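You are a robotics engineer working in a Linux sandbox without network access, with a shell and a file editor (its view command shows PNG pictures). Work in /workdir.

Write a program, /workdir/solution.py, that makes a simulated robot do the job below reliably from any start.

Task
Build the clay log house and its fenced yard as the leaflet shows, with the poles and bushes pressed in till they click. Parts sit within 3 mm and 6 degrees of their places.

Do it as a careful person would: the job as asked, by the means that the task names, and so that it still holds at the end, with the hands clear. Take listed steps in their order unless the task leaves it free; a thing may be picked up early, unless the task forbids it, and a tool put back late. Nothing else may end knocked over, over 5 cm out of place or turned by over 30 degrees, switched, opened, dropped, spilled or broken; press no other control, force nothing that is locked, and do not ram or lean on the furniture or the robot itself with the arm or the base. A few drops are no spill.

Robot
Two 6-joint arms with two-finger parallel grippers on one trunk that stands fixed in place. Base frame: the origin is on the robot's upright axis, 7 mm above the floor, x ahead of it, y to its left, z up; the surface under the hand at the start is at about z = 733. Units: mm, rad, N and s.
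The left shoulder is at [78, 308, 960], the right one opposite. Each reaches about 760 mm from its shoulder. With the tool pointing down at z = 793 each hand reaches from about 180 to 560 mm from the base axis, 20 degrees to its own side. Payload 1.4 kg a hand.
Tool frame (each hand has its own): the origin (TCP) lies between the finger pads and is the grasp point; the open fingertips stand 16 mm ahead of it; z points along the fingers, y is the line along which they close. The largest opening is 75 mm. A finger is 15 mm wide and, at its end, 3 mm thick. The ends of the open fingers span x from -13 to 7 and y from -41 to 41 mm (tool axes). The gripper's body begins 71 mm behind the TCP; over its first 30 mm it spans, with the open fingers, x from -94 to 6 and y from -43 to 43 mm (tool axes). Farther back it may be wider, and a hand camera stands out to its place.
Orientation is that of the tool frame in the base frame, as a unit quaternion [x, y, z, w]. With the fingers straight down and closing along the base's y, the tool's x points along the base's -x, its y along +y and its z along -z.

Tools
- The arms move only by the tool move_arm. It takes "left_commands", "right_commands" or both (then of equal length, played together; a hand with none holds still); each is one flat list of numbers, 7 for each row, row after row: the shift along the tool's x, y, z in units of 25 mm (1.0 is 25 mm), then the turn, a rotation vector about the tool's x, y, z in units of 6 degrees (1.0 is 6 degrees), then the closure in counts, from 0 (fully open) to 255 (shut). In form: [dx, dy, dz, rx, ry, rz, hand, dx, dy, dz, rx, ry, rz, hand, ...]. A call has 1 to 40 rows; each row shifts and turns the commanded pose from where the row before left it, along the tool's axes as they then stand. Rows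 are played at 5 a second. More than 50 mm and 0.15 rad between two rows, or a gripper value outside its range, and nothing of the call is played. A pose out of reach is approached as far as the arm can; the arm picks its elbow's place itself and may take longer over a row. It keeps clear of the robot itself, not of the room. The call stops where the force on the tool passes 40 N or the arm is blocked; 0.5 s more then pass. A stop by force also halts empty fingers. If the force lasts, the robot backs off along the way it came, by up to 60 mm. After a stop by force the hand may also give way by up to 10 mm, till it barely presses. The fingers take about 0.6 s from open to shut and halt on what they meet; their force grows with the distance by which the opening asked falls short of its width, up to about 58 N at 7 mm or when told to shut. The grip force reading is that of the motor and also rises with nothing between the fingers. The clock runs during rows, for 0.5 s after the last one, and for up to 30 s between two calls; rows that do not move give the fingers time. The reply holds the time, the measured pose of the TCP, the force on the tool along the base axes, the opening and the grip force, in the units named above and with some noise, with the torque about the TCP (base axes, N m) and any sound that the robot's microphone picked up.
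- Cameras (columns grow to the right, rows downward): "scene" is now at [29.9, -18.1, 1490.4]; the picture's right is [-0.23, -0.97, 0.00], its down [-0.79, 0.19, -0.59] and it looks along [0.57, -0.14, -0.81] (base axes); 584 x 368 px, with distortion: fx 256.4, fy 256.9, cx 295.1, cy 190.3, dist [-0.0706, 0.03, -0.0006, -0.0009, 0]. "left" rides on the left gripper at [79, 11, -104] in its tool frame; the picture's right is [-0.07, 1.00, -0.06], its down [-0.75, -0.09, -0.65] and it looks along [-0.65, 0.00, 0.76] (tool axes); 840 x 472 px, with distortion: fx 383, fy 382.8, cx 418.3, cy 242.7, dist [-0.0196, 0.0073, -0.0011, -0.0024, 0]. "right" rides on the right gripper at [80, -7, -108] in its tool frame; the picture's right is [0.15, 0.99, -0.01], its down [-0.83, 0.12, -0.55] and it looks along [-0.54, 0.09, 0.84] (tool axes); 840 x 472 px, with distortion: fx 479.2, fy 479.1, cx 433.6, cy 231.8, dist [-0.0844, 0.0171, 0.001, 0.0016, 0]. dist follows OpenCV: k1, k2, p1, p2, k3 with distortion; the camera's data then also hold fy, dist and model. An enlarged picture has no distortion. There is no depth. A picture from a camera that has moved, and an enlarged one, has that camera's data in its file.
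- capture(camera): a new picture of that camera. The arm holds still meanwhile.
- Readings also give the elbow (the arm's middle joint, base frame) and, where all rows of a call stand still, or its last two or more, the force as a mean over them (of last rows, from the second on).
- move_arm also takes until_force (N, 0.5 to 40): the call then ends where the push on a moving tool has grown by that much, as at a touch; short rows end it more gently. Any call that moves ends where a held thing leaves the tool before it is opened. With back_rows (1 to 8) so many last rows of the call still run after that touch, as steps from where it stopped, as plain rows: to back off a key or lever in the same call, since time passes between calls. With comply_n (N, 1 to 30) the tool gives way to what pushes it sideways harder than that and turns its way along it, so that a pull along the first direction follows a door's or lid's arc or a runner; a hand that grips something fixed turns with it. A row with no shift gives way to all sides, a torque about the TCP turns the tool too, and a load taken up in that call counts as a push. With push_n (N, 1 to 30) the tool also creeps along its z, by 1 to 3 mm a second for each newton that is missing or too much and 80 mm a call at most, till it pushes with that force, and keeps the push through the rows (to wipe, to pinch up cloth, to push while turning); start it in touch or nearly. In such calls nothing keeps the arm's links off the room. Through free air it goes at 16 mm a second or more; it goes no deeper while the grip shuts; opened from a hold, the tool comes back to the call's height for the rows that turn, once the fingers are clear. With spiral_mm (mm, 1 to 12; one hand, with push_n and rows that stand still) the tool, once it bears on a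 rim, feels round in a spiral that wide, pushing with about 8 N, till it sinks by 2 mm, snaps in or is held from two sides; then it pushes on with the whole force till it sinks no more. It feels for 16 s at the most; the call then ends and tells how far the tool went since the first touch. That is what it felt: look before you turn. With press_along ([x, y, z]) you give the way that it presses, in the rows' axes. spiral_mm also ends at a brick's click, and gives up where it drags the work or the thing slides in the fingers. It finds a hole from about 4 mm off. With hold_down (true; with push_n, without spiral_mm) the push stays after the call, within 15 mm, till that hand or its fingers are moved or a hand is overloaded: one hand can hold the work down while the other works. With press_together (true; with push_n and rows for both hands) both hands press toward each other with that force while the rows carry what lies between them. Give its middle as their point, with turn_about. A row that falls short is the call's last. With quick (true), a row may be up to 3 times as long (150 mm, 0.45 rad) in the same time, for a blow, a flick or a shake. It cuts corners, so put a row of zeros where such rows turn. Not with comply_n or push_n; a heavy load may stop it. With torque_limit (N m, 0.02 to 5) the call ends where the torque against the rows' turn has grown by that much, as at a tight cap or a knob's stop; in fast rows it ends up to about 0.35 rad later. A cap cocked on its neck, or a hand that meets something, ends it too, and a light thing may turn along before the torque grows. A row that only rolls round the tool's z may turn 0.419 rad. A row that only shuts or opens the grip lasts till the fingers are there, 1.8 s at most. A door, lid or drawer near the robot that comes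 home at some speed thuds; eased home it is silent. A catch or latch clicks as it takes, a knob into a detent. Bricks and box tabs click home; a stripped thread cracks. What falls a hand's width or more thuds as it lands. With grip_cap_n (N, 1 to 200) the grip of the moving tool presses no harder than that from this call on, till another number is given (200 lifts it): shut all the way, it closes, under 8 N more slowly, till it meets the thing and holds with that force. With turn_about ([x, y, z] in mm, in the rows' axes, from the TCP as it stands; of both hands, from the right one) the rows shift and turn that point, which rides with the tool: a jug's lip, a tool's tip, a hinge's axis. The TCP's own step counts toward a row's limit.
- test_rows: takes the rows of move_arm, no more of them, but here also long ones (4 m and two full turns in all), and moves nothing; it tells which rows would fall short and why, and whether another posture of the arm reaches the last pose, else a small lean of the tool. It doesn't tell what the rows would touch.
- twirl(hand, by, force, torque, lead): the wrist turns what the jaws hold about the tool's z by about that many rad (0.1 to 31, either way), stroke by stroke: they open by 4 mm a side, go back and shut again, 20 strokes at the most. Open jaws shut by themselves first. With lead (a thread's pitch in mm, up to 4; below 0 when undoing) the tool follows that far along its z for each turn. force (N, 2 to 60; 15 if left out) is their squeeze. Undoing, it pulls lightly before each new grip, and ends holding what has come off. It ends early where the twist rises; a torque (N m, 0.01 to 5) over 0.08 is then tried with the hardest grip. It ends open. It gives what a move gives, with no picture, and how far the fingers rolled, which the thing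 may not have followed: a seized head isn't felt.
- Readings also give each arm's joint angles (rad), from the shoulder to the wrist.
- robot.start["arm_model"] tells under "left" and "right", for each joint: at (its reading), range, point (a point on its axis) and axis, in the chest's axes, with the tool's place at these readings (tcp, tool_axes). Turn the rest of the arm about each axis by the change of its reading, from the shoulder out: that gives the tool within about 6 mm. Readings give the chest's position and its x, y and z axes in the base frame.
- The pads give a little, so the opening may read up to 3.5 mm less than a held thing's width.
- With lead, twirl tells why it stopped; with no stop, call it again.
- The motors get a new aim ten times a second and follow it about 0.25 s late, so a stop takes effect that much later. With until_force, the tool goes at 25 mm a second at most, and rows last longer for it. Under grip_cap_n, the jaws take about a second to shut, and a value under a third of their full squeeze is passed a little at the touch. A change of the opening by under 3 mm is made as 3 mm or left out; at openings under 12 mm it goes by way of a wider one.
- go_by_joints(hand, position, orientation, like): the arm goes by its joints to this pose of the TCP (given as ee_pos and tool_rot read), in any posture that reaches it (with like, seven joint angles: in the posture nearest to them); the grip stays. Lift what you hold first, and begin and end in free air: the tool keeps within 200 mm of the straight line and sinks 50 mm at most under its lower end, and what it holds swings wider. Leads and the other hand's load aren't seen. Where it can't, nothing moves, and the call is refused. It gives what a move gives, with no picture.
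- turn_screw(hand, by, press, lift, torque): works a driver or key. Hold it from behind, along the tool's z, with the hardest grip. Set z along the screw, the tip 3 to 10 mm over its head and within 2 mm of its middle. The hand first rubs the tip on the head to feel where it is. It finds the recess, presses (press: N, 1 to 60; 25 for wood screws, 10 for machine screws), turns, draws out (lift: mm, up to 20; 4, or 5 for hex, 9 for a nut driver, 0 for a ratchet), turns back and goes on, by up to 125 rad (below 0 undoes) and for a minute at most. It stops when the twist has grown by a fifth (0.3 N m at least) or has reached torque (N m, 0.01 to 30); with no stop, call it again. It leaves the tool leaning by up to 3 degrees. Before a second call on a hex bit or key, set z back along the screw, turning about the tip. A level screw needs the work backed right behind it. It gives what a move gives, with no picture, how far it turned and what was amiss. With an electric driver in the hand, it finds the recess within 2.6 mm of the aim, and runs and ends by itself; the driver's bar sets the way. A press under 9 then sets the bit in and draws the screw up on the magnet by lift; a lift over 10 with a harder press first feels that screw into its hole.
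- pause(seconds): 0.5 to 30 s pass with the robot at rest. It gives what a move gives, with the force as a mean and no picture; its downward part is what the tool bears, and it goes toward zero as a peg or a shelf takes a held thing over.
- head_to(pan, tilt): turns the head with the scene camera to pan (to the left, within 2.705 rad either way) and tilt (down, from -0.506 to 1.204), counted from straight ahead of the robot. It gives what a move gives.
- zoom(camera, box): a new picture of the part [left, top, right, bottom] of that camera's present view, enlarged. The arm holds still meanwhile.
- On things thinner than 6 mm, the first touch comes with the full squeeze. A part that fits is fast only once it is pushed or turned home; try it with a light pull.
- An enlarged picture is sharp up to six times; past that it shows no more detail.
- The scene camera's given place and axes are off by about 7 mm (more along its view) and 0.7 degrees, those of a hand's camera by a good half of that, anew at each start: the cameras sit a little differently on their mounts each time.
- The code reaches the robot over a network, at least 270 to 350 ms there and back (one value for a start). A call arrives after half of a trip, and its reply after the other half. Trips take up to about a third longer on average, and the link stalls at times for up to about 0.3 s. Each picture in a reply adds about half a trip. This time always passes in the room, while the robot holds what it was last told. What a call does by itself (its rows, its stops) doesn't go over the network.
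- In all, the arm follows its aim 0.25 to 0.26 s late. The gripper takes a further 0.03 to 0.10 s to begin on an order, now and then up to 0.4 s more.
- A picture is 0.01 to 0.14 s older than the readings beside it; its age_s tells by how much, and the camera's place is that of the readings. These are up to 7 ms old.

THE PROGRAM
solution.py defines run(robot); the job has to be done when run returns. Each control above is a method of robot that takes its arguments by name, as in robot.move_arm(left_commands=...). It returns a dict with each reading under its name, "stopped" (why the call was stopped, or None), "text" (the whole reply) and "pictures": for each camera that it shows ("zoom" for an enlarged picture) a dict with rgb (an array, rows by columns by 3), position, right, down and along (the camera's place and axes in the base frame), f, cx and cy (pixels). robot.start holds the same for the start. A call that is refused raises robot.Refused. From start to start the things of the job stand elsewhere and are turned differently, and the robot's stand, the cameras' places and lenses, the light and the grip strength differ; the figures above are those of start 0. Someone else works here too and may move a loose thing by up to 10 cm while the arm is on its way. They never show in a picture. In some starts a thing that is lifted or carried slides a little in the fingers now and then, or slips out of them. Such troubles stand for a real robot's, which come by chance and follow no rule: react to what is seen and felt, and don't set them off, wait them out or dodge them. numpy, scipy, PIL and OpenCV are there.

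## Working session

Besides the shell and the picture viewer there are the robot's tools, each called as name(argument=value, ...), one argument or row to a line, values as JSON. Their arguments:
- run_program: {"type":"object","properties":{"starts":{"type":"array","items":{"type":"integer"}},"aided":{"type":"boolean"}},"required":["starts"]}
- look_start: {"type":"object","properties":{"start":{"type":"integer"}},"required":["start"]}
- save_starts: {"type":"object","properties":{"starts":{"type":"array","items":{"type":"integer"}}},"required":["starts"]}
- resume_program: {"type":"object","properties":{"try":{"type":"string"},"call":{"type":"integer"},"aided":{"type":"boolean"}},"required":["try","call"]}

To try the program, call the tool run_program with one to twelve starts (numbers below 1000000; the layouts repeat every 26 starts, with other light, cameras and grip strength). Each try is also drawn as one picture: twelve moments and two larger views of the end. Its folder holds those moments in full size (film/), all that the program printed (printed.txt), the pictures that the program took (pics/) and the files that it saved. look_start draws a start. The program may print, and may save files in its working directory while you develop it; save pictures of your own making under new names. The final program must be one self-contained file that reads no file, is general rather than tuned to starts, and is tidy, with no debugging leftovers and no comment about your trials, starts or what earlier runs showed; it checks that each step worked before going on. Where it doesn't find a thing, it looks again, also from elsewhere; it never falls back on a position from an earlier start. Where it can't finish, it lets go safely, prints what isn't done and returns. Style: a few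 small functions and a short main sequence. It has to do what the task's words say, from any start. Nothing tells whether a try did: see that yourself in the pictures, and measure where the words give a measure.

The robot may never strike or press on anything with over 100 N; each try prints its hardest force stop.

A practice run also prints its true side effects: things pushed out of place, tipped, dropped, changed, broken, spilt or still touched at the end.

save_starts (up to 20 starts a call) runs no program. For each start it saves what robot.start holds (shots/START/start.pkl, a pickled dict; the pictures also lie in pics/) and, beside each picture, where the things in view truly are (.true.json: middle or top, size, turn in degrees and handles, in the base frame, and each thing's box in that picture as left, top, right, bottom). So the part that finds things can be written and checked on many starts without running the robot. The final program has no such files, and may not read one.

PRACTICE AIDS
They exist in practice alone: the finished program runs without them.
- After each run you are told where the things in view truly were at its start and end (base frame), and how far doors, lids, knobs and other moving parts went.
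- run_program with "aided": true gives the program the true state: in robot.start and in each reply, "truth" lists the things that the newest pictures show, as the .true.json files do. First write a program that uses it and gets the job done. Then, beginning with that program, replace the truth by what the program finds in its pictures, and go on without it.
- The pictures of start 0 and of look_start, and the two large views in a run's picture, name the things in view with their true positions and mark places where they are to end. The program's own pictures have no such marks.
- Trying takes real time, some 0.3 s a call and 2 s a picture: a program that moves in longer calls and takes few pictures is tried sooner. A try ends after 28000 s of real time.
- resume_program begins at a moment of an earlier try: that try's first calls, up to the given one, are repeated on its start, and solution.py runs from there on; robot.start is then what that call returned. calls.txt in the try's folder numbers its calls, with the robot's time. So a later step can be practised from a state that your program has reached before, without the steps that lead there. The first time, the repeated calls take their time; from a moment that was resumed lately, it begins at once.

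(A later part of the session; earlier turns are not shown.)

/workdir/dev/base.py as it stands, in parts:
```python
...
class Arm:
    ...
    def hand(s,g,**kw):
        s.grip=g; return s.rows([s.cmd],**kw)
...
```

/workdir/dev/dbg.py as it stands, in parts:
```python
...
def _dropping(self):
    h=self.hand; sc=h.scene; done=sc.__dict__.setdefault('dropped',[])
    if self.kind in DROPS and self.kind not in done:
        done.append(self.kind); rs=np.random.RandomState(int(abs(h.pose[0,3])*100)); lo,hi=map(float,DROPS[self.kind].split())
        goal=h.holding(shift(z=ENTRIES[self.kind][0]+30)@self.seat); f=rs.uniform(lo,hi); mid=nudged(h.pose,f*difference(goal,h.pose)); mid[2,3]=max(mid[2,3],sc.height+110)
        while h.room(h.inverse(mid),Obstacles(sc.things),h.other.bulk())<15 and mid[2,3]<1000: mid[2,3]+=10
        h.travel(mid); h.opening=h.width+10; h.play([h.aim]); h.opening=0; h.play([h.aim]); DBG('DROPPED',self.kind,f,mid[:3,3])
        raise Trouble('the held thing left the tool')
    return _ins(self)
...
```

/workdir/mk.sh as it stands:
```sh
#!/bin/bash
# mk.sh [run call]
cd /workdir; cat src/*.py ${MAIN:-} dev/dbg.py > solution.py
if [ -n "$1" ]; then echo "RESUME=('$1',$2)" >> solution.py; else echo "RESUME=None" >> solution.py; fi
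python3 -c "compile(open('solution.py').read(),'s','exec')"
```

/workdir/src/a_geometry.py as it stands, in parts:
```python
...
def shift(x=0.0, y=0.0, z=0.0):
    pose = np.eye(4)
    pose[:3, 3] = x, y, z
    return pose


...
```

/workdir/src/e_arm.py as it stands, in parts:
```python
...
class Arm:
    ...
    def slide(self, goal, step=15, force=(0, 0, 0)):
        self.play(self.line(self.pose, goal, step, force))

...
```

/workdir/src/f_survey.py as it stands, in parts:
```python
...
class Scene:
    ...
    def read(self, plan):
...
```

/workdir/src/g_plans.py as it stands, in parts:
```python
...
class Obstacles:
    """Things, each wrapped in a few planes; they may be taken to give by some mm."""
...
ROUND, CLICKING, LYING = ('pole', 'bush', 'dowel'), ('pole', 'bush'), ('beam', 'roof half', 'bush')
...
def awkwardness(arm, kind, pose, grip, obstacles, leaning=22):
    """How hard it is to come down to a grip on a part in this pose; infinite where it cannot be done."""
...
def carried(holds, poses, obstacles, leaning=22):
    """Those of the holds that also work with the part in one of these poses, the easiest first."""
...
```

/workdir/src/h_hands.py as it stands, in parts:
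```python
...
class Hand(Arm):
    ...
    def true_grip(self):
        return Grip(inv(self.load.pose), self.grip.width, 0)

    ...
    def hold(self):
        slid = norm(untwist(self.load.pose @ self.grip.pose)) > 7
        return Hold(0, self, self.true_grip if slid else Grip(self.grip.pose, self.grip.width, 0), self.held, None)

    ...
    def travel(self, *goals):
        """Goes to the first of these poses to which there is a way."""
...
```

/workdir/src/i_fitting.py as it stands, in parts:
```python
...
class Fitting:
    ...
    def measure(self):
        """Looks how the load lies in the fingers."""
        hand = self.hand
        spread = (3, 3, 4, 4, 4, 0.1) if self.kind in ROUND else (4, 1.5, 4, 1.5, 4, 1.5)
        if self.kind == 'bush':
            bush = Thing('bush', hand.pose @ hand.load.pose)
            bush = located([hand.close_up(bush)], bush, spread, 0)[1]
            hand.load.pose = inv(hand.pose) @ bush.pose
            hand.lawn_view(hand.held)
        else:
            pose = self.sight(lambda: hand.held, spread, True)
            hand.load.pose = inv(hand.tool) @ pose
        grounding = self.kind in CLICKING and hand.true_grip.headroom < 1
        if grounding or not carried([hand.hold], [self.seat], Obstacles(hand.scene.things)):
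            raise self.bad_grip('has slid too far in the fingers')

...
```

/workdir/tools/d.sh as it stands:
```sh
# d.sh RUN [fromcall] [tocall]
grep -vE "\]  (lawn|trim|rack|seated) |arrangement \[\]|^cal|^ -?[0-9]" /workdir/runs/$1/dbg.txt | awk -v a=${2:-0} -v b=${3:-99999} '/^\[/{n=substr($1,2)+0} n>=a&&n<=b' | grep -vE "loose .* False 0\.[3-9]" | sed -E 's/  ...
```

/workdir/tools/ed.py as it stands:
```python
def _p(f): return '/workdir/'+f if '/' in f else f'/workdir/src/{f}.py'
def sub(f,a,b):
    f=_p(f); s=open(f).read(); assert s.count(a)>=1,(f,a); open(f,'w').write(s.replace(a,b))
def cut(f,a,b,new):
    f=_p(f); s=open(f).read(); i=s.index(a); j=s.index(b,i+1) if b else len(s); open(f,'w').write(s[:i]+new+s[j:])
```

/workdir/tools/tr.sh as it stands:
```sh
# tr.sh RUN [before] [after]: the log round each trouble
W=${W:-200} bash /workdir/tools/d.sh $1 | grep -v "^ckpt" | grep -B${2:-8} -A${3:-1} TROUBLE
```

```bash
cd /workdir && cat > /tmp/e1.py <<'E'
exec(open('/workdir/tools/ed.py').read())
sub('i_fitting',"""        grounding = self.kind in CLICKING and hand.true_grip.headroom < 1
        if grounding or not carried([hand.hold], [self.seat], Obstacles(hand.scene.things)):
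""","""        cost = awkwardness(hand, None, self.seat, hand.hold.grip, Obstacles(hand.scene.things, give=1))
        if cost == np.inf or self.kind in CLICKING and hand.true_grip.headroom < 1.3:
""")
E
python3 /tmp/e1.py; cat dev/drops.off; W=170 tools/tr.sh 042_start42 4 7 | grep -v "seated\|ckpt"; for d in runs/03[3-9]* runs/04*; do grep -v DROPPED $d/dbg.txt | grep -B30 "TROUBLE.*row.*left the tool" | grep "fetched\|drag\|aside\|TROUBLE.*left the" | grep -B1 TROUBLE | sed "s/Trouble('stopped in//; s/the held.*one')//" | cut -c1-130 | sed "s|^|${d:5} |"; done
```

```text
lower side wall:0.1 0.8
door:0.1 0.9
plain end wall:0 0.8
short fence:0.1 1
long fence:0.1 1
bush:0.1 1
pole:0.1 1
window wall:0 0.8
gable:0 0.8
beam:0 0.7
roof half:0 0.8
[308] located #15 doorway wall 0.59 [-0.1 0.7 0.3 1 -0.1 0.2] 0.58 0.60 0.59 0.59 true[-0.1 -0.4 -0.3] yaw 1 tilt 0/1
[308] ===== plain end wall
[316] located #16 plain end wall 0.79 [-0.4 6.3 -0.6 0.3 0.5 0.9] 0.14 0.81 0.81 0.81 true[1 -5.2 0.6] yaw -0 tilt 0/3
[321] gripped [1.1 0.7 0.7 0 -0.2 0.2] 10.1
[322] TROUBLE Trouble('stopped in row 7 (right hand): the held thing left the tool; the commanded pose is now the measured one') heed < play < slide < lift < take < fetch
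[332] sought #17 plain end wall 0.76 [483.2 -192.4 755.6 62.9 76.5 77.7] true[0.9 0.7 4.2] yaw 0 tilt 90/89
[347] surveyed; missing [] wall [582 -0.9]
[351] located #18 plain end wall 0.7 [-3.9 0.8 -0.3 0.5 -0.2 0 ] 0.36 0.36 0.71 0.36 true[5 0.1 4.5] yaw 1 tilt 90/89
[354] gripped [0.1 0.9 0.6 0.1 -0 0.2] 34.9
[355] TROUBLE Trouble('stopped in row 6 (right hand): the held thing left the tool; the commanded pose is now the measured one') heed < play < slide < lift < take < fetch
[365] sought #19 plain end wall 0.68 [484.9 -196.2 754.7 63.1 79 78.8] true[1.2 2.1 2.8] yaw 0 tilt 90/90
[380] surveyed; missing [] wall [582 -0.9]
[384] located #20 plain end wall 0.66 [-1.7 2.7 -2 -0.4 -0.3 -0.7] 0.38 0.37 0.68 0.38 true[3 -0.7 4.7] yaw 1 tilt 90/90
[388] gripped [-2 1.3 -1.4 0.2 0.1 -0 ] 34.9
[389] ===== pass right [430 130 970 0 0 150.]
[394] located #21 plain end wall 0.43 [-0.4 -3.7 -5 1.1 -0.3 0.6] 0.44 0.46 0.46 0.44 true[1.1 1.2 1.1] yaw 0 tilt 2/2
[397] gripped [-0.3 -0.2 -1.5 0.2 0.2 0.1] 10.1
038_start30 [731 1086s] fetched window wall right 3.92
038_start30 [775 1146s] TROUBLE  row 6 (right hand):  heed < play < slide < lift < take < fetch < place_part | time_s: 1145.8 / left_ee_pos: [
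039_start28 [154 226s] ===== drag lawn [-198.1  -36. ] right dowel [-198.1  -36. ]
039_start28 [175 256s] TROUBLE  row 3 (right hand):  heed < play < haul < shove < drag < bring_near | time_s: 256.3 / left_ee_pos: [332.4, 298
042_start42 [289 441s] fetched doorway wall right 2.23
042_start42 [322 487s] TROUBLE  row 7 (right hand):  heed < play < slide < lift < take < fetch < place_part | time_s: 487.4 / left_ee_pos: [33
042_start42 [355 557s] TROUBLE  row 6 (right hand):  heed < play < slide < lift < take < fetch < place_part | time_s: 556.9 / left_ee_pos: [33
```

```bash
cd /workdir && grep -l "row.*left the tool" runs/0[0-3]*/printed.txt; cat > /tmp/e1.py <<'E'
exec(open('/workdir/tools/ed.py').read())
sub('dev/dbg.py',"        h.travel(mid); h.opening","        h.travel(mid) if hi else h.slide(shift(z=-12)@h.pose); h.opening")
E
python3 /tmp/e1.py; sed 's/:.*/:0 0/' dev/drops.off > dev/drops.txt; ./mk.sh
```

```text
runs/038_start30/printed.txt
runs/039_start28/printed.txt
```

run_program(
  starts=[45,52,53,54,55,56],
  aided=true,
)

```text
start 45: the program ran to its end; ended at 4076 s after 2362 calls; force stops 1, the hardest at 40 N; side effects: none; picture: runs/043_start45/film.png
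truly, at the start (base frame, mm): log house lawn middle [507.0, 17.0, 787.0], turned -81.0 degrees; lower side wall middle [351.0, 406.0, 771.0], turned 103.0 degrees; lower side wall middle [464.0, 433.0, 771.0], turned 103.0 degrees; doorway wall middle [439.0, 287.0, 771.0], turned 103.0 degrees; plain end wall middle [407.0, 419.0, 771.0], turned 103.0 degrees; window wall middle [382.0, 274.0, 767.0], turned 103.0 degrees; window wall middle [495.0, 300.0, 767.0], turned 103.0 degrees; log gable middle [520.0, 446.0, 785.0], turned 103.0 degrees; log gable middle [551.0, 314.0, 785.0], turned 103.0 degrees; plank door middle [631.0, -345.0, 770.0], turned 100.0 degrees; ridge beam middle [472.0, -336.0, 753.0], turned 103.0 degrees; roof half middle [658.0, -153.0, 793.0], turned 95.0 degrees; roof half middle [688.0, -305.0, 793.0], turned 88.0 degrees; long fence middle [598.0, -155.0, 774.0], turned 100.0 degrees; long fence middle [616.0, -258.0, 774.0], turned 100.0 degrees; short fence middle [542.0, -147.0, 774.0], turned 100.0 degrees
truly, at the end (base frame, mm): log house lawn middle [355.0, -34.0, 787.0], turned -77.0 degrees; lower side wall middle [401.0, -67.0, 784.0], turned 14.0 degrees; lower side wall middle [381.0, 16.0, 784.0], turned 14.0 degrees; doorway wall middle [360.0, -32.0, 784.0], turned 103.0 degrees; plain end wall middle [424.0, -18.0, 784.0], turned 104.0 degrees; window wall middle [401.0, -67.0, 816.0], turned 14.0 degrees; window wall middle [382.0, 16.0, 816.0], turned -167.0 degrees; log gable middle [359.0, -33.0, 834.0], turned -77.0 degrees; log gable middle [424.0, -18.0, 834.0], turned 104.0 degrees; plank door middle [359.0, -33.0, 775.0], turned -77.0 degrees; roof half middle [416.0, -20.0, 855.0], turned 103.0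 degrees; roof half middle [366.0, -31.0, 855.0], turned -77.0 degrees; long fence middle [362.0, -116.0, 779.0], turned -167.0 degrees; long fence middle [324.0, 43.0, 779.0], turned -167.0 degrees; short fence middle [281.0, -96.0, 779.0], turned -76.0 degrees; short fence middle [261.0, -12.0, 779.0], turned 103.0 degrees
the held thing left the tool; looking again
stopped in row 2 (left hand): the force on the tool passed its limit at 40 N (the readings are from after the stop); the commanded pose is now the measured one; looking again
the fingers miss the lower side wall; looking again
the held thing left the tool; looking again
the door does not come to lie handily; looking again
the door does not come to lie handily; looking again
the fingers miss the door; looking again
the door does not come to lie handily; looking again
the held thing left the tool; looking again
the plain end wall is not where it was; looking again
the plain end wall is not where it was; looking again
the held thing left the tool; looking again
the short fence is not where it was; looking again
the short fence is not where it was; looking again
the held thing left the tool; looking again
no long fence can be brought to its place; looking again
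no long fence can be brought to its place; looking again
no long fence can be brought to its place; looking again
the held thing left the tool; looking again
the held thing left the tool; looking again
the held thing left the tool; looking again
the window wall is not where it was; looking again
the window wall is not where it was; looking again
the held thing left the tool; looking again
the held thing left the tool; looking again
the held thing left the tool; looking again
the roof half is not where it was; looking again
real s 4807 cpu 1270

start 52: the program ran to its end; ended at 972 s after 491 calls; force stops 0; side effects: none; picture: runs/043_start52/film.png
truly, at the start (base frame, mm): log house lawn middle [484.0, -78.0, 779.0], turned -102.0 degrees; lower side wall middle [561.0, -435.0, 763.0], turned -91.0 degrees; lower side wall middle [446.0, -298.0, 763.0], turned -91.0 degrees; doorway wall middle [464.0, 363.0, 758.0], turned 7.0 degrees; plain end wall middle [504.0, -299.0, 763.0], turned -91.0 degrees; window wall middle [445.0, -434.0, 759.0], turned -91.0 degrees; window wall middle [562.0, -299.0, 759.0], turned -91.0 degrees; log gable middle [387.0, -433.0, 777.0], turned -89.0 degrees; log gable middle [388.0, -297.0, 777.0], turned 89.0 degrees; plank door middle [520.0, 302.0, 762.0], turned -93.0 degrees; ridge beam middle [212.0, -451.0, 745.0], turned -20.0 degrees; roof half middle [451.0, 119.0, 785.0], turned -102.0 degrees; roof half middle [468.0, 266.0, 785.0], turned -97.0 degrees; long fence middle [511.0, 109.0, 765.0], turned -93.0 degrees; long fence middle [516.0, 214.0, 765.0], turned -93.0 degrees; short fence middle [565.0, 89.0, 765.0], turned -93.0 degrees
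truly, at the end (base frame, mm): log house lawn middle [359.0, 23.0, 779.0], turned -109.0 degrees; lower side wall middle [408.0, 50.0, 776.0], turned -19.0 degrees; lower side wall middle [454.0, -297.0, 758.0], turned -82.0 degrees; doorway wall middle [291.0, 359.0, 758.0], turned 91.0 degrees; plain end wall middle [480.0, -296.0, 763.0], turned -88.0 degrees; window wall middle [426.0, -433.0, 759.0], turned -88.0 degrees; window wall middle [484.0, -74.0, 754.0], turned 61.0 degrees; log gable middle [368.0, -435.0, 777.0], turned -88.0 degrees; log gable middle [365.0, -299.0, 777.0], turned 91.0 degrees; plank door middle [476.0, 365.0, 762.0], turned -94.0 degrees; ridge beam middle [212.0, -451.0, 745.0], turned -20.0 degrees; roof half middle [402.0, 181.0, 785.0], turned -103.0 degrees; roof half middle [422.0, 327.0, 785.0], turned -98.0 degrees; long fence middle [463.0, 172.0, 765.0], turned -94.0 degrees; long fence middle [470.0, 277.0, 765.0], turned -94.0 degrees; short fence middle [515.0, 151.0, 765.0], turned -94.0 degrees
the held thing left the tool; looking again
the fingers miss the lower side wall; looking again
the fingers miss the lower side wall; looking again
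the lower side wall is not made out; looking again
the lower side wall is not made out; looking again
the fingers miss the lower side wall; looking again
no lower side wall can be brought to its place; looking again
no lower side wall can be brought to its place; looking again
no lower side wall can be brought to its place; looking again
Not built: lower side wall, door, doorway wall, plain end wall, short fence, short fence, long fence, long fence, bush, bush, pole, pole, window wall, window wall, gable, gable, beam, roof half, roof half
real s 1546 cpu 573

start 53: the program ran to its end; ended at 1814 s after 1173 calls; force stops 0; side effects: none; picture: runs/043_start53/film.png
truly, at the start (base frame, mm): log house lawn middle [525.0, 14.0, 773.0], turned -92.0 degrees; lower side wall middle [490.0, 248.0, 757.0], turned -84.0 degrees; lower side wall middle [477.0, 384.0, 757.0], turned -84.0 degrees; doorway wall middle [420.0, 369.0, 757.0], turned 95.0 degrees; plain end wall middle [433.0, 243.0, 757.0], turned 96.0 degrees; window wall middle [375.0, 237.0, 753.0], turned -84.0 degrees; window wall middle [362.0, 372.0, 753.0], turned 96.0 degrees; log gable middle [535.0, 390.0, 771.0], turned 96.0 degrees; log gable middle [548.0, 254.0, 771.0], turned 96.0 degrees; plank door middle [540.0, -409.0, 756.0], turned 95.0 degrees; ridge beam middle [459.0, -409.0, 752.0], turned -118.0 degrees; roof half middle [575.0, -225.0, 779.0], turned 86.0 degrees; roof half middle [635.0, -370.0, 772.0], turned 157.0 degrees; long fence middle [522.0, -217.0, 759.0], turned 95.0 degrees; long fence middle [532.0, -321.0, 759.0], turned 95.0 degrees; short fence middle [467.0, -205.0, 759.0], turned 95.0 degrees
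truly, at the end (base frame, mm): log house lawn middle [368.0, -12.0, 773.0], turned -86.0 degrees; lower side wall middle [403.0, 33.0, 770.0], turned 4.0 degrees; lower side wall middle [409.0, -52.0, 770.0], turned -176.0 degrees; doorway wall middle [373.0, -11.0, 770.0], turned 94.0 degrees; plain end wall middle [438.0, -7.0, 770.0], turned -86.0 degrees; window wall middle [374.0, 233.0, 753.0], turned -85.0 degrees; window wall middle [361.0, 372.0, 753.0], turned 96.0 degrees; log gable middle [534.0, 389.0, 771.0], turned 96.0 degrees; log gable middle [548.0, 254.0, 771.0], turned 96.0 degrees; plank door middle [373.0, -12.0, 761.0], turned -86.0 degrees; ridge beam middle [391.0, -390.0, 752.0], turned -117.0 degrees; roof half middle [300.0, -491.0, 766.0], turned -61.0 degrees; roof half middle [421.0, -566.0, 766.0], turned 91.0 degrees; long fence middle [350.0, 69.0, 764.0], turned -176.0 degrees; long fence middle [362.0, -95.0, 764.0], turned -176.0 degrees; short fence middle [279.0, 25.0, 764.0], turned -86.0 degrees
the roof half is not where it was; looking again
the held thing left the tool; looking again
the lower side wall is not where it was; looking again
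the held thing left the tool; looking again
the held thing left the tool; looking again
the held thing left the tool; looking again
the held thing left the tool; looking again
no long fence can be brought to its place; looking again
the held thing left the tool; looking again
the bush is not where it was; looking again
no bush is in sight; looking again
no bush is in sight; looking again
no bush is in sight; looking again
no bush is in sight; looking again
no bush is in sight; looking again
no bush is in sight; looking again
no bush is in sight; looking again
Not built: bush, pole, pole, window wall, window wall, gable, gable, beam, roof half, roof half
real s 2370 cpu 632

start 54: the program ran to its end; ended at 2361 s after 1417 calls; force stops 0; side effects: none; picture: runs/043_start54/film.png
truly, at the start (base frame, mm): log house lawn middle [560.0, -7.0, 783.0], turned -8.0 degrees; lower side wall middle [486.0, 395.0, 767.0], turned 93.0 degrees; lower side wall middle [602.0, 401.0, 767.0], turned -87.0 degrees; doorway wall middle [551.0, 262.0, 767.0], turned 93.0 degrees; plain end wall middle [544.0, 398.0, 767.0], turned 93.0 degrees; window wall middle [493.0, 259.0, 763.0], turned -87.0 degrees; window wall middle [609.0, 265.0, 763.0], turned 93.0 degrees; log gable middle [660.0, 404.0, 781.0], turned 93.0 degrees; log gable middle [667.0, 268.0, 781.0], turned 93.0 degrees; plank door middle [478.0, -384.0, 766.0], turned 73.0 degrees; ridge beam middle [353.0, -251.0, 758.0], turned 145.0 degrees; roof half middle [616.0, -205.0, 782.0], turned 86.0 degrees; roof half middle [534.0, -363.0, 789.0], turned 64.0 degrees; long fence middle [535.0, -200.0, 770.0], turned 73.0 degrees; long fence middle [504.0, -300.0, 770.0], turned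 73.0 degrees; short fence middle [488.0, -167.0, 770.0], turned 73.0 degrees
truly, at the end (base frame, mm): log house lawn middle [368.0, -34.0, 783.0], turned -9.0 degrees; lower side wall middle [415.0, -3.0, 780.0], turned 81.0 degrees; lower side wall middle [332.0, 10.0, 780.0], turned 81.0 degrees; plain end wall middle [379.0, 36.0, 780.0], turned -9.0 degrees; window wall middle [416.0, -3.0, 812.0], turned 82.0 degrees; window wall middle [332.0, 11.0, 812.0], turned 81.0 degrees; log gable middle [579.0, 399.0, 763.0], turned 97.0 degrees; log gable middle [368.0, -29.0, 830.0], turned 171.0 degrees; ridge beam middle [279.0, -294.0, 749.0], turned 60.0 degrees; roof half middle [349.0, -521.0, 776.0], turned 150.0 degrees; roof half middle [523.0, -80.0, 776.0], turned 90.0 degrees; long fence middle [285.0, -34.0, 775.0], turned 81.0 degrees; long fence middle [448.0, -58.0, 775.0], turned 82.0 degrees; short fence middle [398.0, -125.0, 775.0], turned -9.0 degrees; short fence middle [312.0, -112.0, 775.0], turned 171.0 degrees; corner pole middle [300.0, 61.0, 789.0], turned 118.0 degrees
stopped in row 4 (right hand): the held thing left the tool; the commanded pose is now the measured one; looking again
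the held thing left the tool; looking again
the held thing left the tool; looking again
the held thing left the tool; looking again
the plain end wall is not where it was; looking again
the held thing left the tool; looking again
the held thing left the tool; looking again
the held thing left the tool; looking again
the fingers miss the bush; looking again
the held thing left the tool; looking again
the held thing left the tool; looking again
the held thing left the tool; looking again
no gable can be brought to its place; looking again
no gable can be brought to its place; looking again
no gable can be brought to its place; looking again
the wall rack cannot be dragged; looking again
no gable can be brought to its place; looking again
the wall rack cannot be dragged; looking again
no gable can be brought to its place; looking again
the wall rack cannot be dragged; looking again
Not built: gable, beam, roof half, roof half
real s 2960 cpu 830

start 55: the program ran to its end; ended at 3275 s after 1842 calls; force stops 0; side effects: none; picture: runs/043_start55/film.png
truly, at the start (base frame, mm): log house lawn middle [538.0, 120.0, 780.0], turned -87.0 degrees; lower side wall middle [362.0, 433.0, 764.0], turned 119.0 degrees; lower side wall middle [463.0, 489.0, 764.0], turned 119.0 degrees; doorway wall middle [479.0, 342.0, 764.0], turned -61.0 degrees; plain end wall middle [412.0, 461.0, 764.0], turned -61.0 degrees; window wall middle [428.0, 314.0, 760.0], turned 119.0 degrees; log gable middle [514.0, 517.0, 778.0], turned 119.0 degrees; plank door middle [582.0, -269.0, 763.0], turned 88.0 degrees; ridge beam middle [519.0, -262.0, 759.0], turned -146.0 degrees; roof half middle [645.0, -107.0, 786.0], turned 96.0 degrees; roof half middle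 [687.0, -270.0, 779.0], turned 8.0 degrees; long fence middle [588.0, -77.0, 766.0], turned 88.0 degrees; long fence middle [585.0, -181.0, 766.0], turned 88.0 degrees; short fence middle [535.0, -58.0, 766.0], turned 88.0 degrees; short fence middle [533.0, -135.0, 766.0], turned 88.0 degrees; corner pole middle [481.0, -58.0, 780.0], turned 3.0 degrees
truly, at the end (base frame, mm): log house lawn middle [378.0, 85.0, 780.0], turned -82.0 degrees; lower side wall middle [409.0, 132.0, 777.0], turned -172.0 degrees; lower side wall middle [421.0, 49.0, 777.0], turned -172.0 degrees; doorway wall middle [383.0, 86.0, 777.0], turned -81.0 degrees; plain end wall middle [448.0, 96.0, 777.0], turned -82.0 degrees; window wall middle [422.0, 49.0, 809.0], turned 8.0 degrees; log gable middle [448.0, 95.0, 827.0], turned -82.0 degrees; log gable middle [382.0, 86.0, 827.0], turned -82.0 degrees; plank door middle [382.0, 85.0, 768.0], turned 98.0 degrees; ridge beam middle [416.0, 91.0, 856.0], turned -172.0 degrees; roof half middle [440.0, 94.0, 847.0], turned 98.0 degrees; roof half middle [389.0, 87.0, 847.0], turned -82.0 degrees; long fence middle [378.0, 2.0, 771.0], turned 9.0 degrees; long fence middle [354.0, 164.0, 771.0], turned 8.0 degrees; short fence middle [286.0, 115.0, 771.0], turned 98.0 degrees; short fence middle [299.0, 30.0, 771.0], turned 99.0 degrees
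the lawn has moved; looking again
the held thing left the tool; looking again
the held thing left the tool; looking again
the held thing left the tool; looking again
the held thing left the tool; looking again
the short fence is not where it was; looking again
the fingers miss the short fence; looking again
the held thing left the tool; looking again
no long fence can be brought to its place; looking again
no long fence can be brought to its place; looking again
the held thing left the tool; looking again
the bush does not come to lie handily; looking again
the held thing left the tool; looking again
the held thing left the tool; looking again
the held thing left the tool; looking again
the gable is not where it was; looking again
the gable is not where it was; looking again
the gable is not where it was; looking again
the held thing left the tool; looking again
the held thing left the tool; looking again
the lawn is not where it was; looking again
real s 4156 cpu 1050

start 56: the program ran to its end; ended at 1974 s after 1220 calls; force stops 0; side effects: none; picture: runs/043_start56/film.png
truly, at the start (base frame, mm): log house lawn middle [540.0, 164.0, 787.0], turned 174.0 degrees; lower side wall middle [624.0, -200.0, 771.0], turned -92.0 degrees; lower side wall middle [511.0, -61.0, 771.0], turned -92.0 degrees; doorway wall middle [377.0, 403.0, 766.0], turned 88.0 degrees; plain end wall middle [569.0, -62.0, 771.0], turned -92.0 degrees; window wall middle [508.0, -197.0, 766.0], turned -92.0 degrees; window wall middle [627.0, -64.0, 766.0], turned -92.0 degrees; log gable middle [450.0, -195.0, 784.0], turned -92.0 degrees; log gable middle [453.0, -59.0, 784.0], turned -92.0 degrees; plank door middle [502.0, 554.0, 770.0], turned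 -95.0 degrees; ridge beam middle [297.0, -61.0, 753.0], turned -8.0 degrees; roof half middle [421.0, 384.0, 792.0], turned -97.0 degrees; roof half middle [433.0, 521.0, 792.0], turned -95.0 degrees; long fence middle [486.0, 362.0, 773.0], turned -95.0 degrees; long fence middle [495.0, 467.0, 773.0], turned -95.0 degrees; short fence middle [538.0, 341.0, 773.0], turned -95.0 degrees
truly, at the end (base frame, mm): log house lawn middle [374.0, 50.0, 787.0], turned 170.0 degrees; lower side wall middle [410.0, 5.0, 784.0], turned -100.0 degrees; lower side wall middle [327.0, 20.0, 784.0], turned -100.0 degrees; doorway wall middle [373.0, 46.0, 784.0], turned -10.0 degrees; plain end wall middle [362.0, -19.0, 784.0], turned -11.0 degrees; window wall middle [389.0, -271.0, 766.0], turned -92.0 degrees; window wall middle [507.0, -139.0, 766.0], turned -92.0 degrees; log gable middle [329.0, -286.0, 784.0], turned -92.0 degrees; log gable middle [335.0, -133.0, 784.0], turned -92.0 degrees; plank door middle [373.0, 45.0, 775.0], turned -11.0 degrees; ridge beam middle [290.0, 253.0, 753.0], turned 29.0 degrees; roof half middle [455.0, 222.0, 779.0], turned 179.0 degrees; roof half middle [407.0, 522.0, 792.0], turned -96.0 degrees; long fence middle [296.0, 77.0, 778.0], turned -101.0 degrees; long fence middle [458.0, 47.0, 778.0], turned 80.0 degrees; short fence middle [433.0, 126.0, 778.0], turned -11.0 degrees
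the held thing left the tool; looking again
the held thing left the tool; looking again
the fingers miss the door; looking again
the fingers miss the door; looking again
the held thing left the tool; looking again
the plain end wall is not where it was; looking again
the held thing left the tool; looking again
the held thing left the tool; looking again
the held thing left the tool; looking again
no bush can be brought to its place; looking again
the fingers miss the bush; looking again
the fingers miss the bush; looking again
no bush is in sight; looking again
the fingers miss the bush; looking again
the fingers miss the bush; looking again
no bush is in sight; looking again
no bush is in sight; looking again
Not built: bush, pole, pole, window wall, window wall, gable, gable, beam, roof half, roof half
real s 2527 cpu 656
```

```bash
cd /workdir && ls && wc -l src/*.py && cat dev/drops.txt && cat mk.sh && ls runs | tail -12
```

```text
dev
mk.sh
pics
runs
shots
solution.py
src
start0
tools
v
    85 src/a_geometry.py
   181 src/b_parts.py
   250 src/c_views.py
   162 src/d_outlines.py
   285 src/e_arm.py
   281 src/f_survey.py
   395 src/g_plans.py
   299 src/h_hands.py
   138 src/i_fitting.py
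   151 src/j_boards.py
   199 src/k_main.py
  2426 total
lower side wall:0 0
door:0 0
plain end wall:0 0
short fence:0 0
long fence:0 0
bush:0 0
pole:0 0
window wall:0 0
gable:0 0
beam:0 0
roof half:0 0
#!/bin/bash
# mk.sh [run call]
cd /workdir; cat src/*.py ${MAIN:-} dev/dbg.py > solution.py
if [ -n "$1" ]; then echo "RESUME=('$1',$2)" >> solution.py; else echo "RESUME=None" >> solution.py; fi
python3 -c "compile(open('solution.py').read(),'s','exec')"
042_start34
042_start38
042_start40
042_start41
042_start42
042_start44
043_start45
043_start52
043_start53
043_start54
043_start55
043_start56
```

```bash
cd /workdir && cat src/k_main.py && cat dev/dbg.py
```

```text
# ---------------------------------------------------------------- the job

def ways_on(scene, hands, part, seats):
    """Holds by which a part that cannot go straight to its seat is laid down more handily, freed or passed on."""
    obstacles, holds = Obstacles(scene.things, part), takings(hands, scene.things, part)
    onward = carried(all_holds(hands, part), seats, obstacles)
    if part.kind in LYING and holds and onward:
        yield way_to_rest(holds, resting_places(scene, part, []), obstacles, onward)
    for tilt in range(51, int(np.degrees(np.arccos(0.999 * part.pose[2, 2]))) - 25, 20) if part.kind == 'bush' else ():
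        places = resting_places(scene, part, [], ball_lying(tilt))
        yield way_to_rest(takings(hands, scene.things, part, any_grips), places, obstacles)
    for other in scene.parts:
        if other is not part and other.kind in LYING and norm(other.middle - part.middle) < 130:
            freed = moves(hands, [thing for thing in scene.things if thing is not other], [part], seats)
            yield freed and way_aside(scene, hands, other, [footprint([part], margin=60)])


def next_move(scene, hands, kind, seats):
    """The hold by which to take the next part, strays on the lawn first; it has no pose if it has to be changed."""
    parts = scene.riders(scene.lawn) or [part for part in scene.parts if part.kind == kind]
    wanted = [part for part in parts if part.kind == kind]
    if not parts:
        raise Lost(f'no {kind} is in sight')
    for hold in chain(moves(hands, scene.things, wanted, seats), *(ways_on(scene, hands, part, seats) for part in wanted)):
        if hold:
            return hold
    for give, part in product((0, 3, 6), parts):
        holds, scene.latest = takings(hands, scene.things, part, any_grips, give), part
        passing = part in wanted and way_across(hands, holds, seats, Obstacles(scene.things, part))
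        for hold in passing or holds:
            return hold._replace(pose=None)
    raise Stuck(f'no {kind} can be brought to its place')


def hand_over(scene, giver, hold):
    DBG('===== pass', giver.name, untwist(hold.pose))
    giver.error = np.eye(4)
    hold.arm.park()
    giver.travel(giver.holding(hold.pose))
    part = giver.held
    scene.parts.append(part)
    try:
        hold.arm.examine(part, hold.grip)
        hold.arm.take(part, hold.grip, giver)
    finally:
        scene.parts = [other for other in scene.parts if other is not part]


def resting_hold(scene, hand):
    """A way to lay down what a hand holds: upright, or else as it hangs when the fingers point down."""
    hanging = grounded(hand.load.kind, DOWN @ hand.load.pose)
    for attitude in [None, hanging] if hand.load.kind in STANDING else [hanging]:
        if hold := way_to_rest([hand.hold], resting_places(scene, hand.held, [], attitude), Obstacles(scene.things)):
            return hold
    raise Stuck(f'there is no room for the {hand.load.kind}')


def onward_hold(scene, hands, kind, seats):
    """Passes what is held from hand to hand till it can be set into its seat; gives that hold, or one to lay it down."""
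    for passes in range(4):
        giver, obstacles = next(hand for hand in hands if hand.load), Obstacles(scene.things)
        if giver.load.kind != kind:
            break
        if any(grip.pose is giver.grip.pose for grip in grips_for(kind)):
            for hold in carried([giver.hold], seats, obstacles):
                return hold
        if passes == 3 or not (passing := way_across(hands, [giver.hold], seats, obstacles)):
            break
        hand_over(scene, giver, passing[1])
    return resting_hold(scene, giver)


def place_part(scene, hands, kind, place):
    for _ in range(5):
        seats = turns_of(kind, scene.lawn.pose @ place)
        hold = None if any(hand.load for hand in hands) else fetch(lambda: next_move(scene, hands, kind, seats))
        if hold is None or hold.pose is None:
            hold = onward_hold(scene, hands, kind, seats)
        DBG('fetched', hold.part.kind, hold.arm.name, hold.cost)
        if any(hold.pose is seat for seat in seats):
            fitting = Fitting(hold.arm, hold.pose)
            fitting.insert()
            fitting.release()
            scene.built.append((kind, place))
            return
        hold.arm.lay_down(hold.pose)
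    raise Stuck(f'the {kind} does not come to lie handily')


def withdraw(scene, hands, wanted=()):
    """Takes the hands out of the way; they keep only a part of a wanted kind."""
    for hand in sorted(hands, key=lambda hand: (bool(hand.load), hand.opening < 75)):
        if hand.load:
            hand.note(hand.robot.pause(seconds=1))
            if hand.width < hand.grip.width - 4:
                scene.latest, hand.load = hand.held, None
                scene.parts.append(scene.latest)
        if hand.load:
            hand.lift(shift(z=60) @ hand.pose)
            if hand.load.kind not in wanted:
                hand.lay_down(resting_hold(scene, hand).pose)
        elif hand.opening < 75:
            hand.let_go()
        hand.give_way()


def look_again(scene, hands):
    """Looks for the part last dealt with, then over the whole table, and from the hands too for what is still missing."""
    kept = [part for part in scene.parts if part is scene.latest]
    scene.phantoms = [] if scene.missing else scene.phantoms[-2:]
    if kept and (scene.latest.misses > 1 or not nearer(hands, scene.latest).seek(scene.latest)):
        scene.phantoms.append(kept.pop())
    for hand in hands:
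        hand.park()
    scene.survey(kept)
    for hand in hands:
        if scene.missing and not hand.load:
            hand.travel(hand.gazing((430, -170 * hand.side, scene.height), 430, 25 * hand.side, 68))
            plan = plan_of(hand.look(scene.lawn.middle, 1000), lambda point: hand.look(point, 150), scene.height)
            unseen = cv2.dilate(1 - plan.rgb.any(2).astype(np.uint8), np.ones((15, 15)))
            scene.gather(scene.balanced(plan), FALLEN, unseen | scene.paper, True)
            hand.park()


def persist(scene, hands, action, *details):
    """Tries a step several times, and tells if it worked.

    After a trouble it withdraws the hands and looks anew; after the same one again, it also takes the part anew.
    """
    troubles = []
    for attempt in range(TRIES):
        try:
            scene.setbacks = attempt
            if attempt:
                withdraw(scene, hands, details[:troubles.count(troubles[-1]) % 2])
                look_again(scene, hands)
            if attempt % 2 and action is place_part:
                bring_near(scene, hands)
            action(scene, hands, *details)
            scene.margin, scene.phantoms = 15, []
            return True
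        except Trouble as trouble:
            print(f'{trouble}; looking again')
            troubles.append(str(trouble))
            TROUBLE(trouble)
            CKPT(scene, hands)
            scene.margin = min(scene.margin + 10 * isinstance(trouble, Stuck), 45)
    with suppress(Trouble):
        withdraw(scene, hands)
    return False


def set_up(robot, hands, pan):
    """Raises and calibrates the arms, and looks over the table."""
    for hand in hands:
        hand.rise()
    head = Head(robot, pan)
    lawn = Lawn(head)
    calibrate(hands, head, lawn)
    scene = Scene(head, hands, lawn)
    for hand, other in zip(hands, hands[::-1]):
        hand.scene, hand.other = scene, other
    scene.survey()
    scene.homes = {board.kind: board.pose for board in (lawn, *scene.racks)}
    return scene


def find_work(robot, hands):
    """Sets up, if need be again with the head turned otherwise; gives the scene or None."""
    for pan in (0, 0, 0.2, -0.2):
        try:
            return set_up(robot, hands, pan)
        except Trouble as trouble:
            print(f'{trouble}; looking again')
    return None


def run(robot):
    if RESUME: scene, hands = RESTORE(robot)
    else:
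        hands = [Hand(robot, 'left'), Hand(robot, 'right')]
        scene = find_work(robot, hands)
    if scene is None:
        print('Nothing is built.')
        return
    STATE['scene'] = scene
    CKPT(scene, hands)
    if not scene.built:
        persist(scene, hands, bring_near)
    for kind, place in list(chain(*STEPS))[len(scene.built):]:
        CKPT(scene, hands)
        DBG('=====', kind)
        if not persist(scene, hands, place_part, kind, place):
            print('Not built:', ', '.join(KIT[len(scene.built):]))
            return
    CKPT(scene, hands)
    if not persist(scene, hands, put_racks_back):
        print('The racks are not back in their places.')

# ---- development hooks
import pickle, time, traceback
np.set_printoptions(precision=2, suppress=True, linewidth=200)
LOG=[]; REPLIES=[]
def P(*a):
    print(*a,file=open('dbg.txt','a'))
class Spy:
    def __init__(s,robot): s.r=robot; s.start=robot.start; s.Refused=robot.Refused; s.n=0; s.t=0
    def __getattr__(s,name):
        def call(**kw):
            r=getattr(s.r,name)(**kw); s.n+=1; s.t=r.get('time_s',s.t)
            REPLIES.append((name,kw,{k:({c:{a:b for a,b in p.items() if a!='rgb'} for c,p in v.items()} if k=='pictures' else v) for k,v in r.items()}))
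            return r
        return call
_ls=least_squares
def least_squares(f,x,**kw):
    r=_ls(f,x,**kw)
    if len(x)==34 and kw['loss']=='cauchy': P('cal',r.x,'res',np.sort(abs(f(r.x)))[-4:])
    return r
_run=run
def run(robot):
    global SPY
    SPY=Spy(robot); t0=time.time()
    try: _run(SPY)
    finally:
        pickle.dump(dict(start=dict(SPY.start),replies=REPLIES,log=LOG),open('log.pkl','wb')); print('real s',round(time.time()-t0),'cpu',round(time.process_time()))
import os
NPIC=[0]
def SOUND(r): return [l for l in r['text'].split('\n') if 'heard' in l]
def DBG(tag,*a):
    if a and isinstance(a[0],list) and a[0] and isinstance(a[0][0],View):
        views,thing=a[:2]; a=(thing.kind,)+a[2:]; NPIC[0]+=1; ims=[]
        for v in views:
            im=np.ascontiguousarray(v.rgb[...,::-1]); im[cv2.morphologyEx(v.cover,cv2.MORPH_GRADIENT,np.ones((2,2)))>0]=(255,0,255)
            for p in v.project(outline(v,thing.kind,thing.pose,3/v.scale(thing.pose[:3,3]))[0]).round().astype(int):
                if 0<=p[1]<im.shape[0] and 0<=p[0]<im.shape[1]: im[p[1],p[0]]=(255,255,0)
            ims.append(im)
        cv2.imwrite(f'o{NPIC[0]:03d}.jpg',np.hstack(ims),[cv2.IMWRITE_JPEG_QUALITY,93])
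        pickle.dump(([dict(rgb=v.rgb,lens=v.lens,pose=v.pose,cover=v.cover) for v in views],thing.__dict__),open(f'o{NPIC[0]:03d}.pkl','wb')); tag+=f' #{NPIC[0]}'
    P(f'[{SPY.n} {SPY.t:.0f}s]',tag,*[np.round(x,1) if isinstance(x,np.ndarray) else round(x,2) if isinstance(x,float) else x for x in a])
class _Pk(pickle.Pickler):
    def persistent_id(s,o):
        if isinstance(o,Spy): return 'robot'
        if isinstance(o,type) and globals().get(o.__name__) is o and o.__module__==Spy.__module__: return o.__name__
class _Un(pickle.Unpickler):
    def persistent_load(s,k): return SPY if k=='robot' else globals()[k]
T0=time.time(); LIMIT=9000
def CKPT(*state):
    state[0].plan.__dict__.pop('colours',0)
    _Pk(open(f'ck{SPY.n}.pkl','wb')).dump(state); P('ckpt',SPY.n)
    if time.time()-T0>LIMIT: raise SystemError('time limit')
def RESTORE(robot):
    SPY.n=RESUME[1]; SPY.start=pickle.load(open(f'/workdir/runs/{RESUME[0]}/log.pkl','rb'))['start']; st=_Un(open(f'/workdir/runs/{RESUME[0]}/ck{RESUME[1]}.pkl','rb')).load()
    if len(st[0].fixtures)==3: st[0].fixtures.insert(2,Thing('neck',np.eye(4)))
    st[0].hands=st[1]; st[0].setbacks=0; st[1][0].clicks=st[1][1].clicks=0; st[0].__dict__.setdefault('latest',None); st[0].__dict__.setdefault('phantoms',[])
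    return st
KINDS={'log gable':'gable','plank door':'door','ridge beam':'beam','corner pole':'pole','rose bush':'bush'}
STATE={}
def TRUE(thing):
    """truth minus estimate, in the part's axes"""
    sc=STATE.get('scene'); lawn=part=None
    pts=np.vstack(pieces_of(thing.kind,np.eye(4))); c=apply(thing.pose,(pts.max(0)+pts.min(0))/2)
    for n,kw,r in REPLIES[::-1]:
        lawn=next((t for t in r.get('truth') or [] if 'lawn' in t['name']),None)
        if lawn: break
    if not lawn or not sc: return ''
    W=sc.lawn.pose@inv(shift(*np.array(lawn['centre'])-[0,0,21])@turn('z',lawn['yaw']))
    o=[(apply(W,t['centre'])-c,t) for t in REPLIES[-1][2].get('truth') or [] if KINDS.get(t['name'],t['name'])==thing.kind]
    if not o: return ''
    d,t=min(o,key=lambda e:norm(e[0])); yaw=(t['yaw']+heading(W[:,0])-heading(thing.pose[:,0])+45)%90-45
    return f"true{np.round(d@thing.pose[:3,:3],1)} yaw {yaw:.0f} tilt {t['tilt']}/{np.degrees(np.arccos(min(1,thing.pose[2,2]))):.0f}"
def LOCATED(views,part,spread,floor,found,score,options):
    DBG('located',views,found,score,untwist(inv(part.pose)@found.pose),' '.join(f'{s:.2f}' for s,_ in options),TRUE(found))
    pickle.dump((part.pose,spread,floor),open(f'g{NPIC[0]:03d}.pkl','wb'))
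def TROUBLE(t):
    DBG('TROUBLE',repr(t),' < '.join(f.name for f in traceback.extract_tb(t.__traceback__)[:0:-1]),'|',REPLIES[-1][2]['text'][:300].replace('\n',' / ') if REPLIES[-1][2].get('stopped') else '')
def SURVEYED(sc):
    STATE['scene']=sc; v=sc.plan; im=np.ascontiguousarray(v.rgb[...,::-1])
    for t in sc.parts+sc.racks:
        for p in v.project(outline(v,t.kind,t.pose,2.5)[0]).round().astype(int):
            if 0<=p[1]<im.shape[0] and 0<=p[0]<im.shape[1]: im[p[1],p[0]]=(255,255,0)
    cv2.imwrite(f's{SPY.n}.jpg',im); DBG('surveyed; missing',sc.missing,'wall',untwist(sc.fixtures[-1].pose)[[1,5]])
    pickle.dump(dict(plan=dict(rgb=v.rgb,lens=v.lens,pose=v.pose),lawn=sc.lawn.pose,built=sc.built),open(f's{SPY.n}.pkl','wb'))
TRIES=8
def SOUGHT(hand,views,part,fallen,score,found):
    sc=hand.scene; f=found or fallen
    DBG('sought',[hand.screened(v,f,part) for v in views],f,score,untwist(f.pose),TRUE(f))
    pickle.dump(dict(part=part.pose,fallen=fallen.pose,things=[t.__dict__ if t is not sc.lawn else dict(kind='lawn',pose=t.pose) for t in sc.things if t is not part]),open(f'k{NPIC[0]:03d}.pkl','wb'))
_LOC=LOCATED
def LOCATED(*a):
    if not any(f.name=='seek' for f in traceback.extract_stack()): _LOC(*a)
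# deliberate drops
DROPS=os.path.exists('/workdir/dev/drops.txt') and dict(l.strip().split(':') for l in open('/workdir/dev/drops.txt') if ':' in l) or {}
_ins=Fitting.insert
def _dropping(self):
    h=self.hand; sc=h.scene; done=sc.__dict__.setdefault('dropped',[])
    if self.kind in DROPS and self.kind not in done:
        done.append(self.kind); rs=np.random.RandomState(int(abs(h.pose[0,3])*100)); lo,hi=map(float,DROPS[self.kind].split())
        goal=h.holding(shift(z=ENTRIES[self.kind][0]+30)@self.seat); f=rs.uniform(lo,hi); mid=nudged(h.pose,f*difference(goal,h.pose)); mid[2,3]=max(mid[2,3],sc.height+110)
        while h.room(h.inverse(mid),Obstacles(sc.things),h.other.bulk())<15 and mid[2,3]<1000: mid[2,3]+=10
        h.travel(mid) if hi else h.slide(shift(z=-12)@h.pose); h.opening=h.width+10; h.play([h.aim]); h.opening=0; h.play([h.aim]); DBG('DROPPED',self.kind,f,mid[:3,3])
        raise Trouble('the held thing left the tool')
    return _ins(self)
Fitting.insert=_dropping
```

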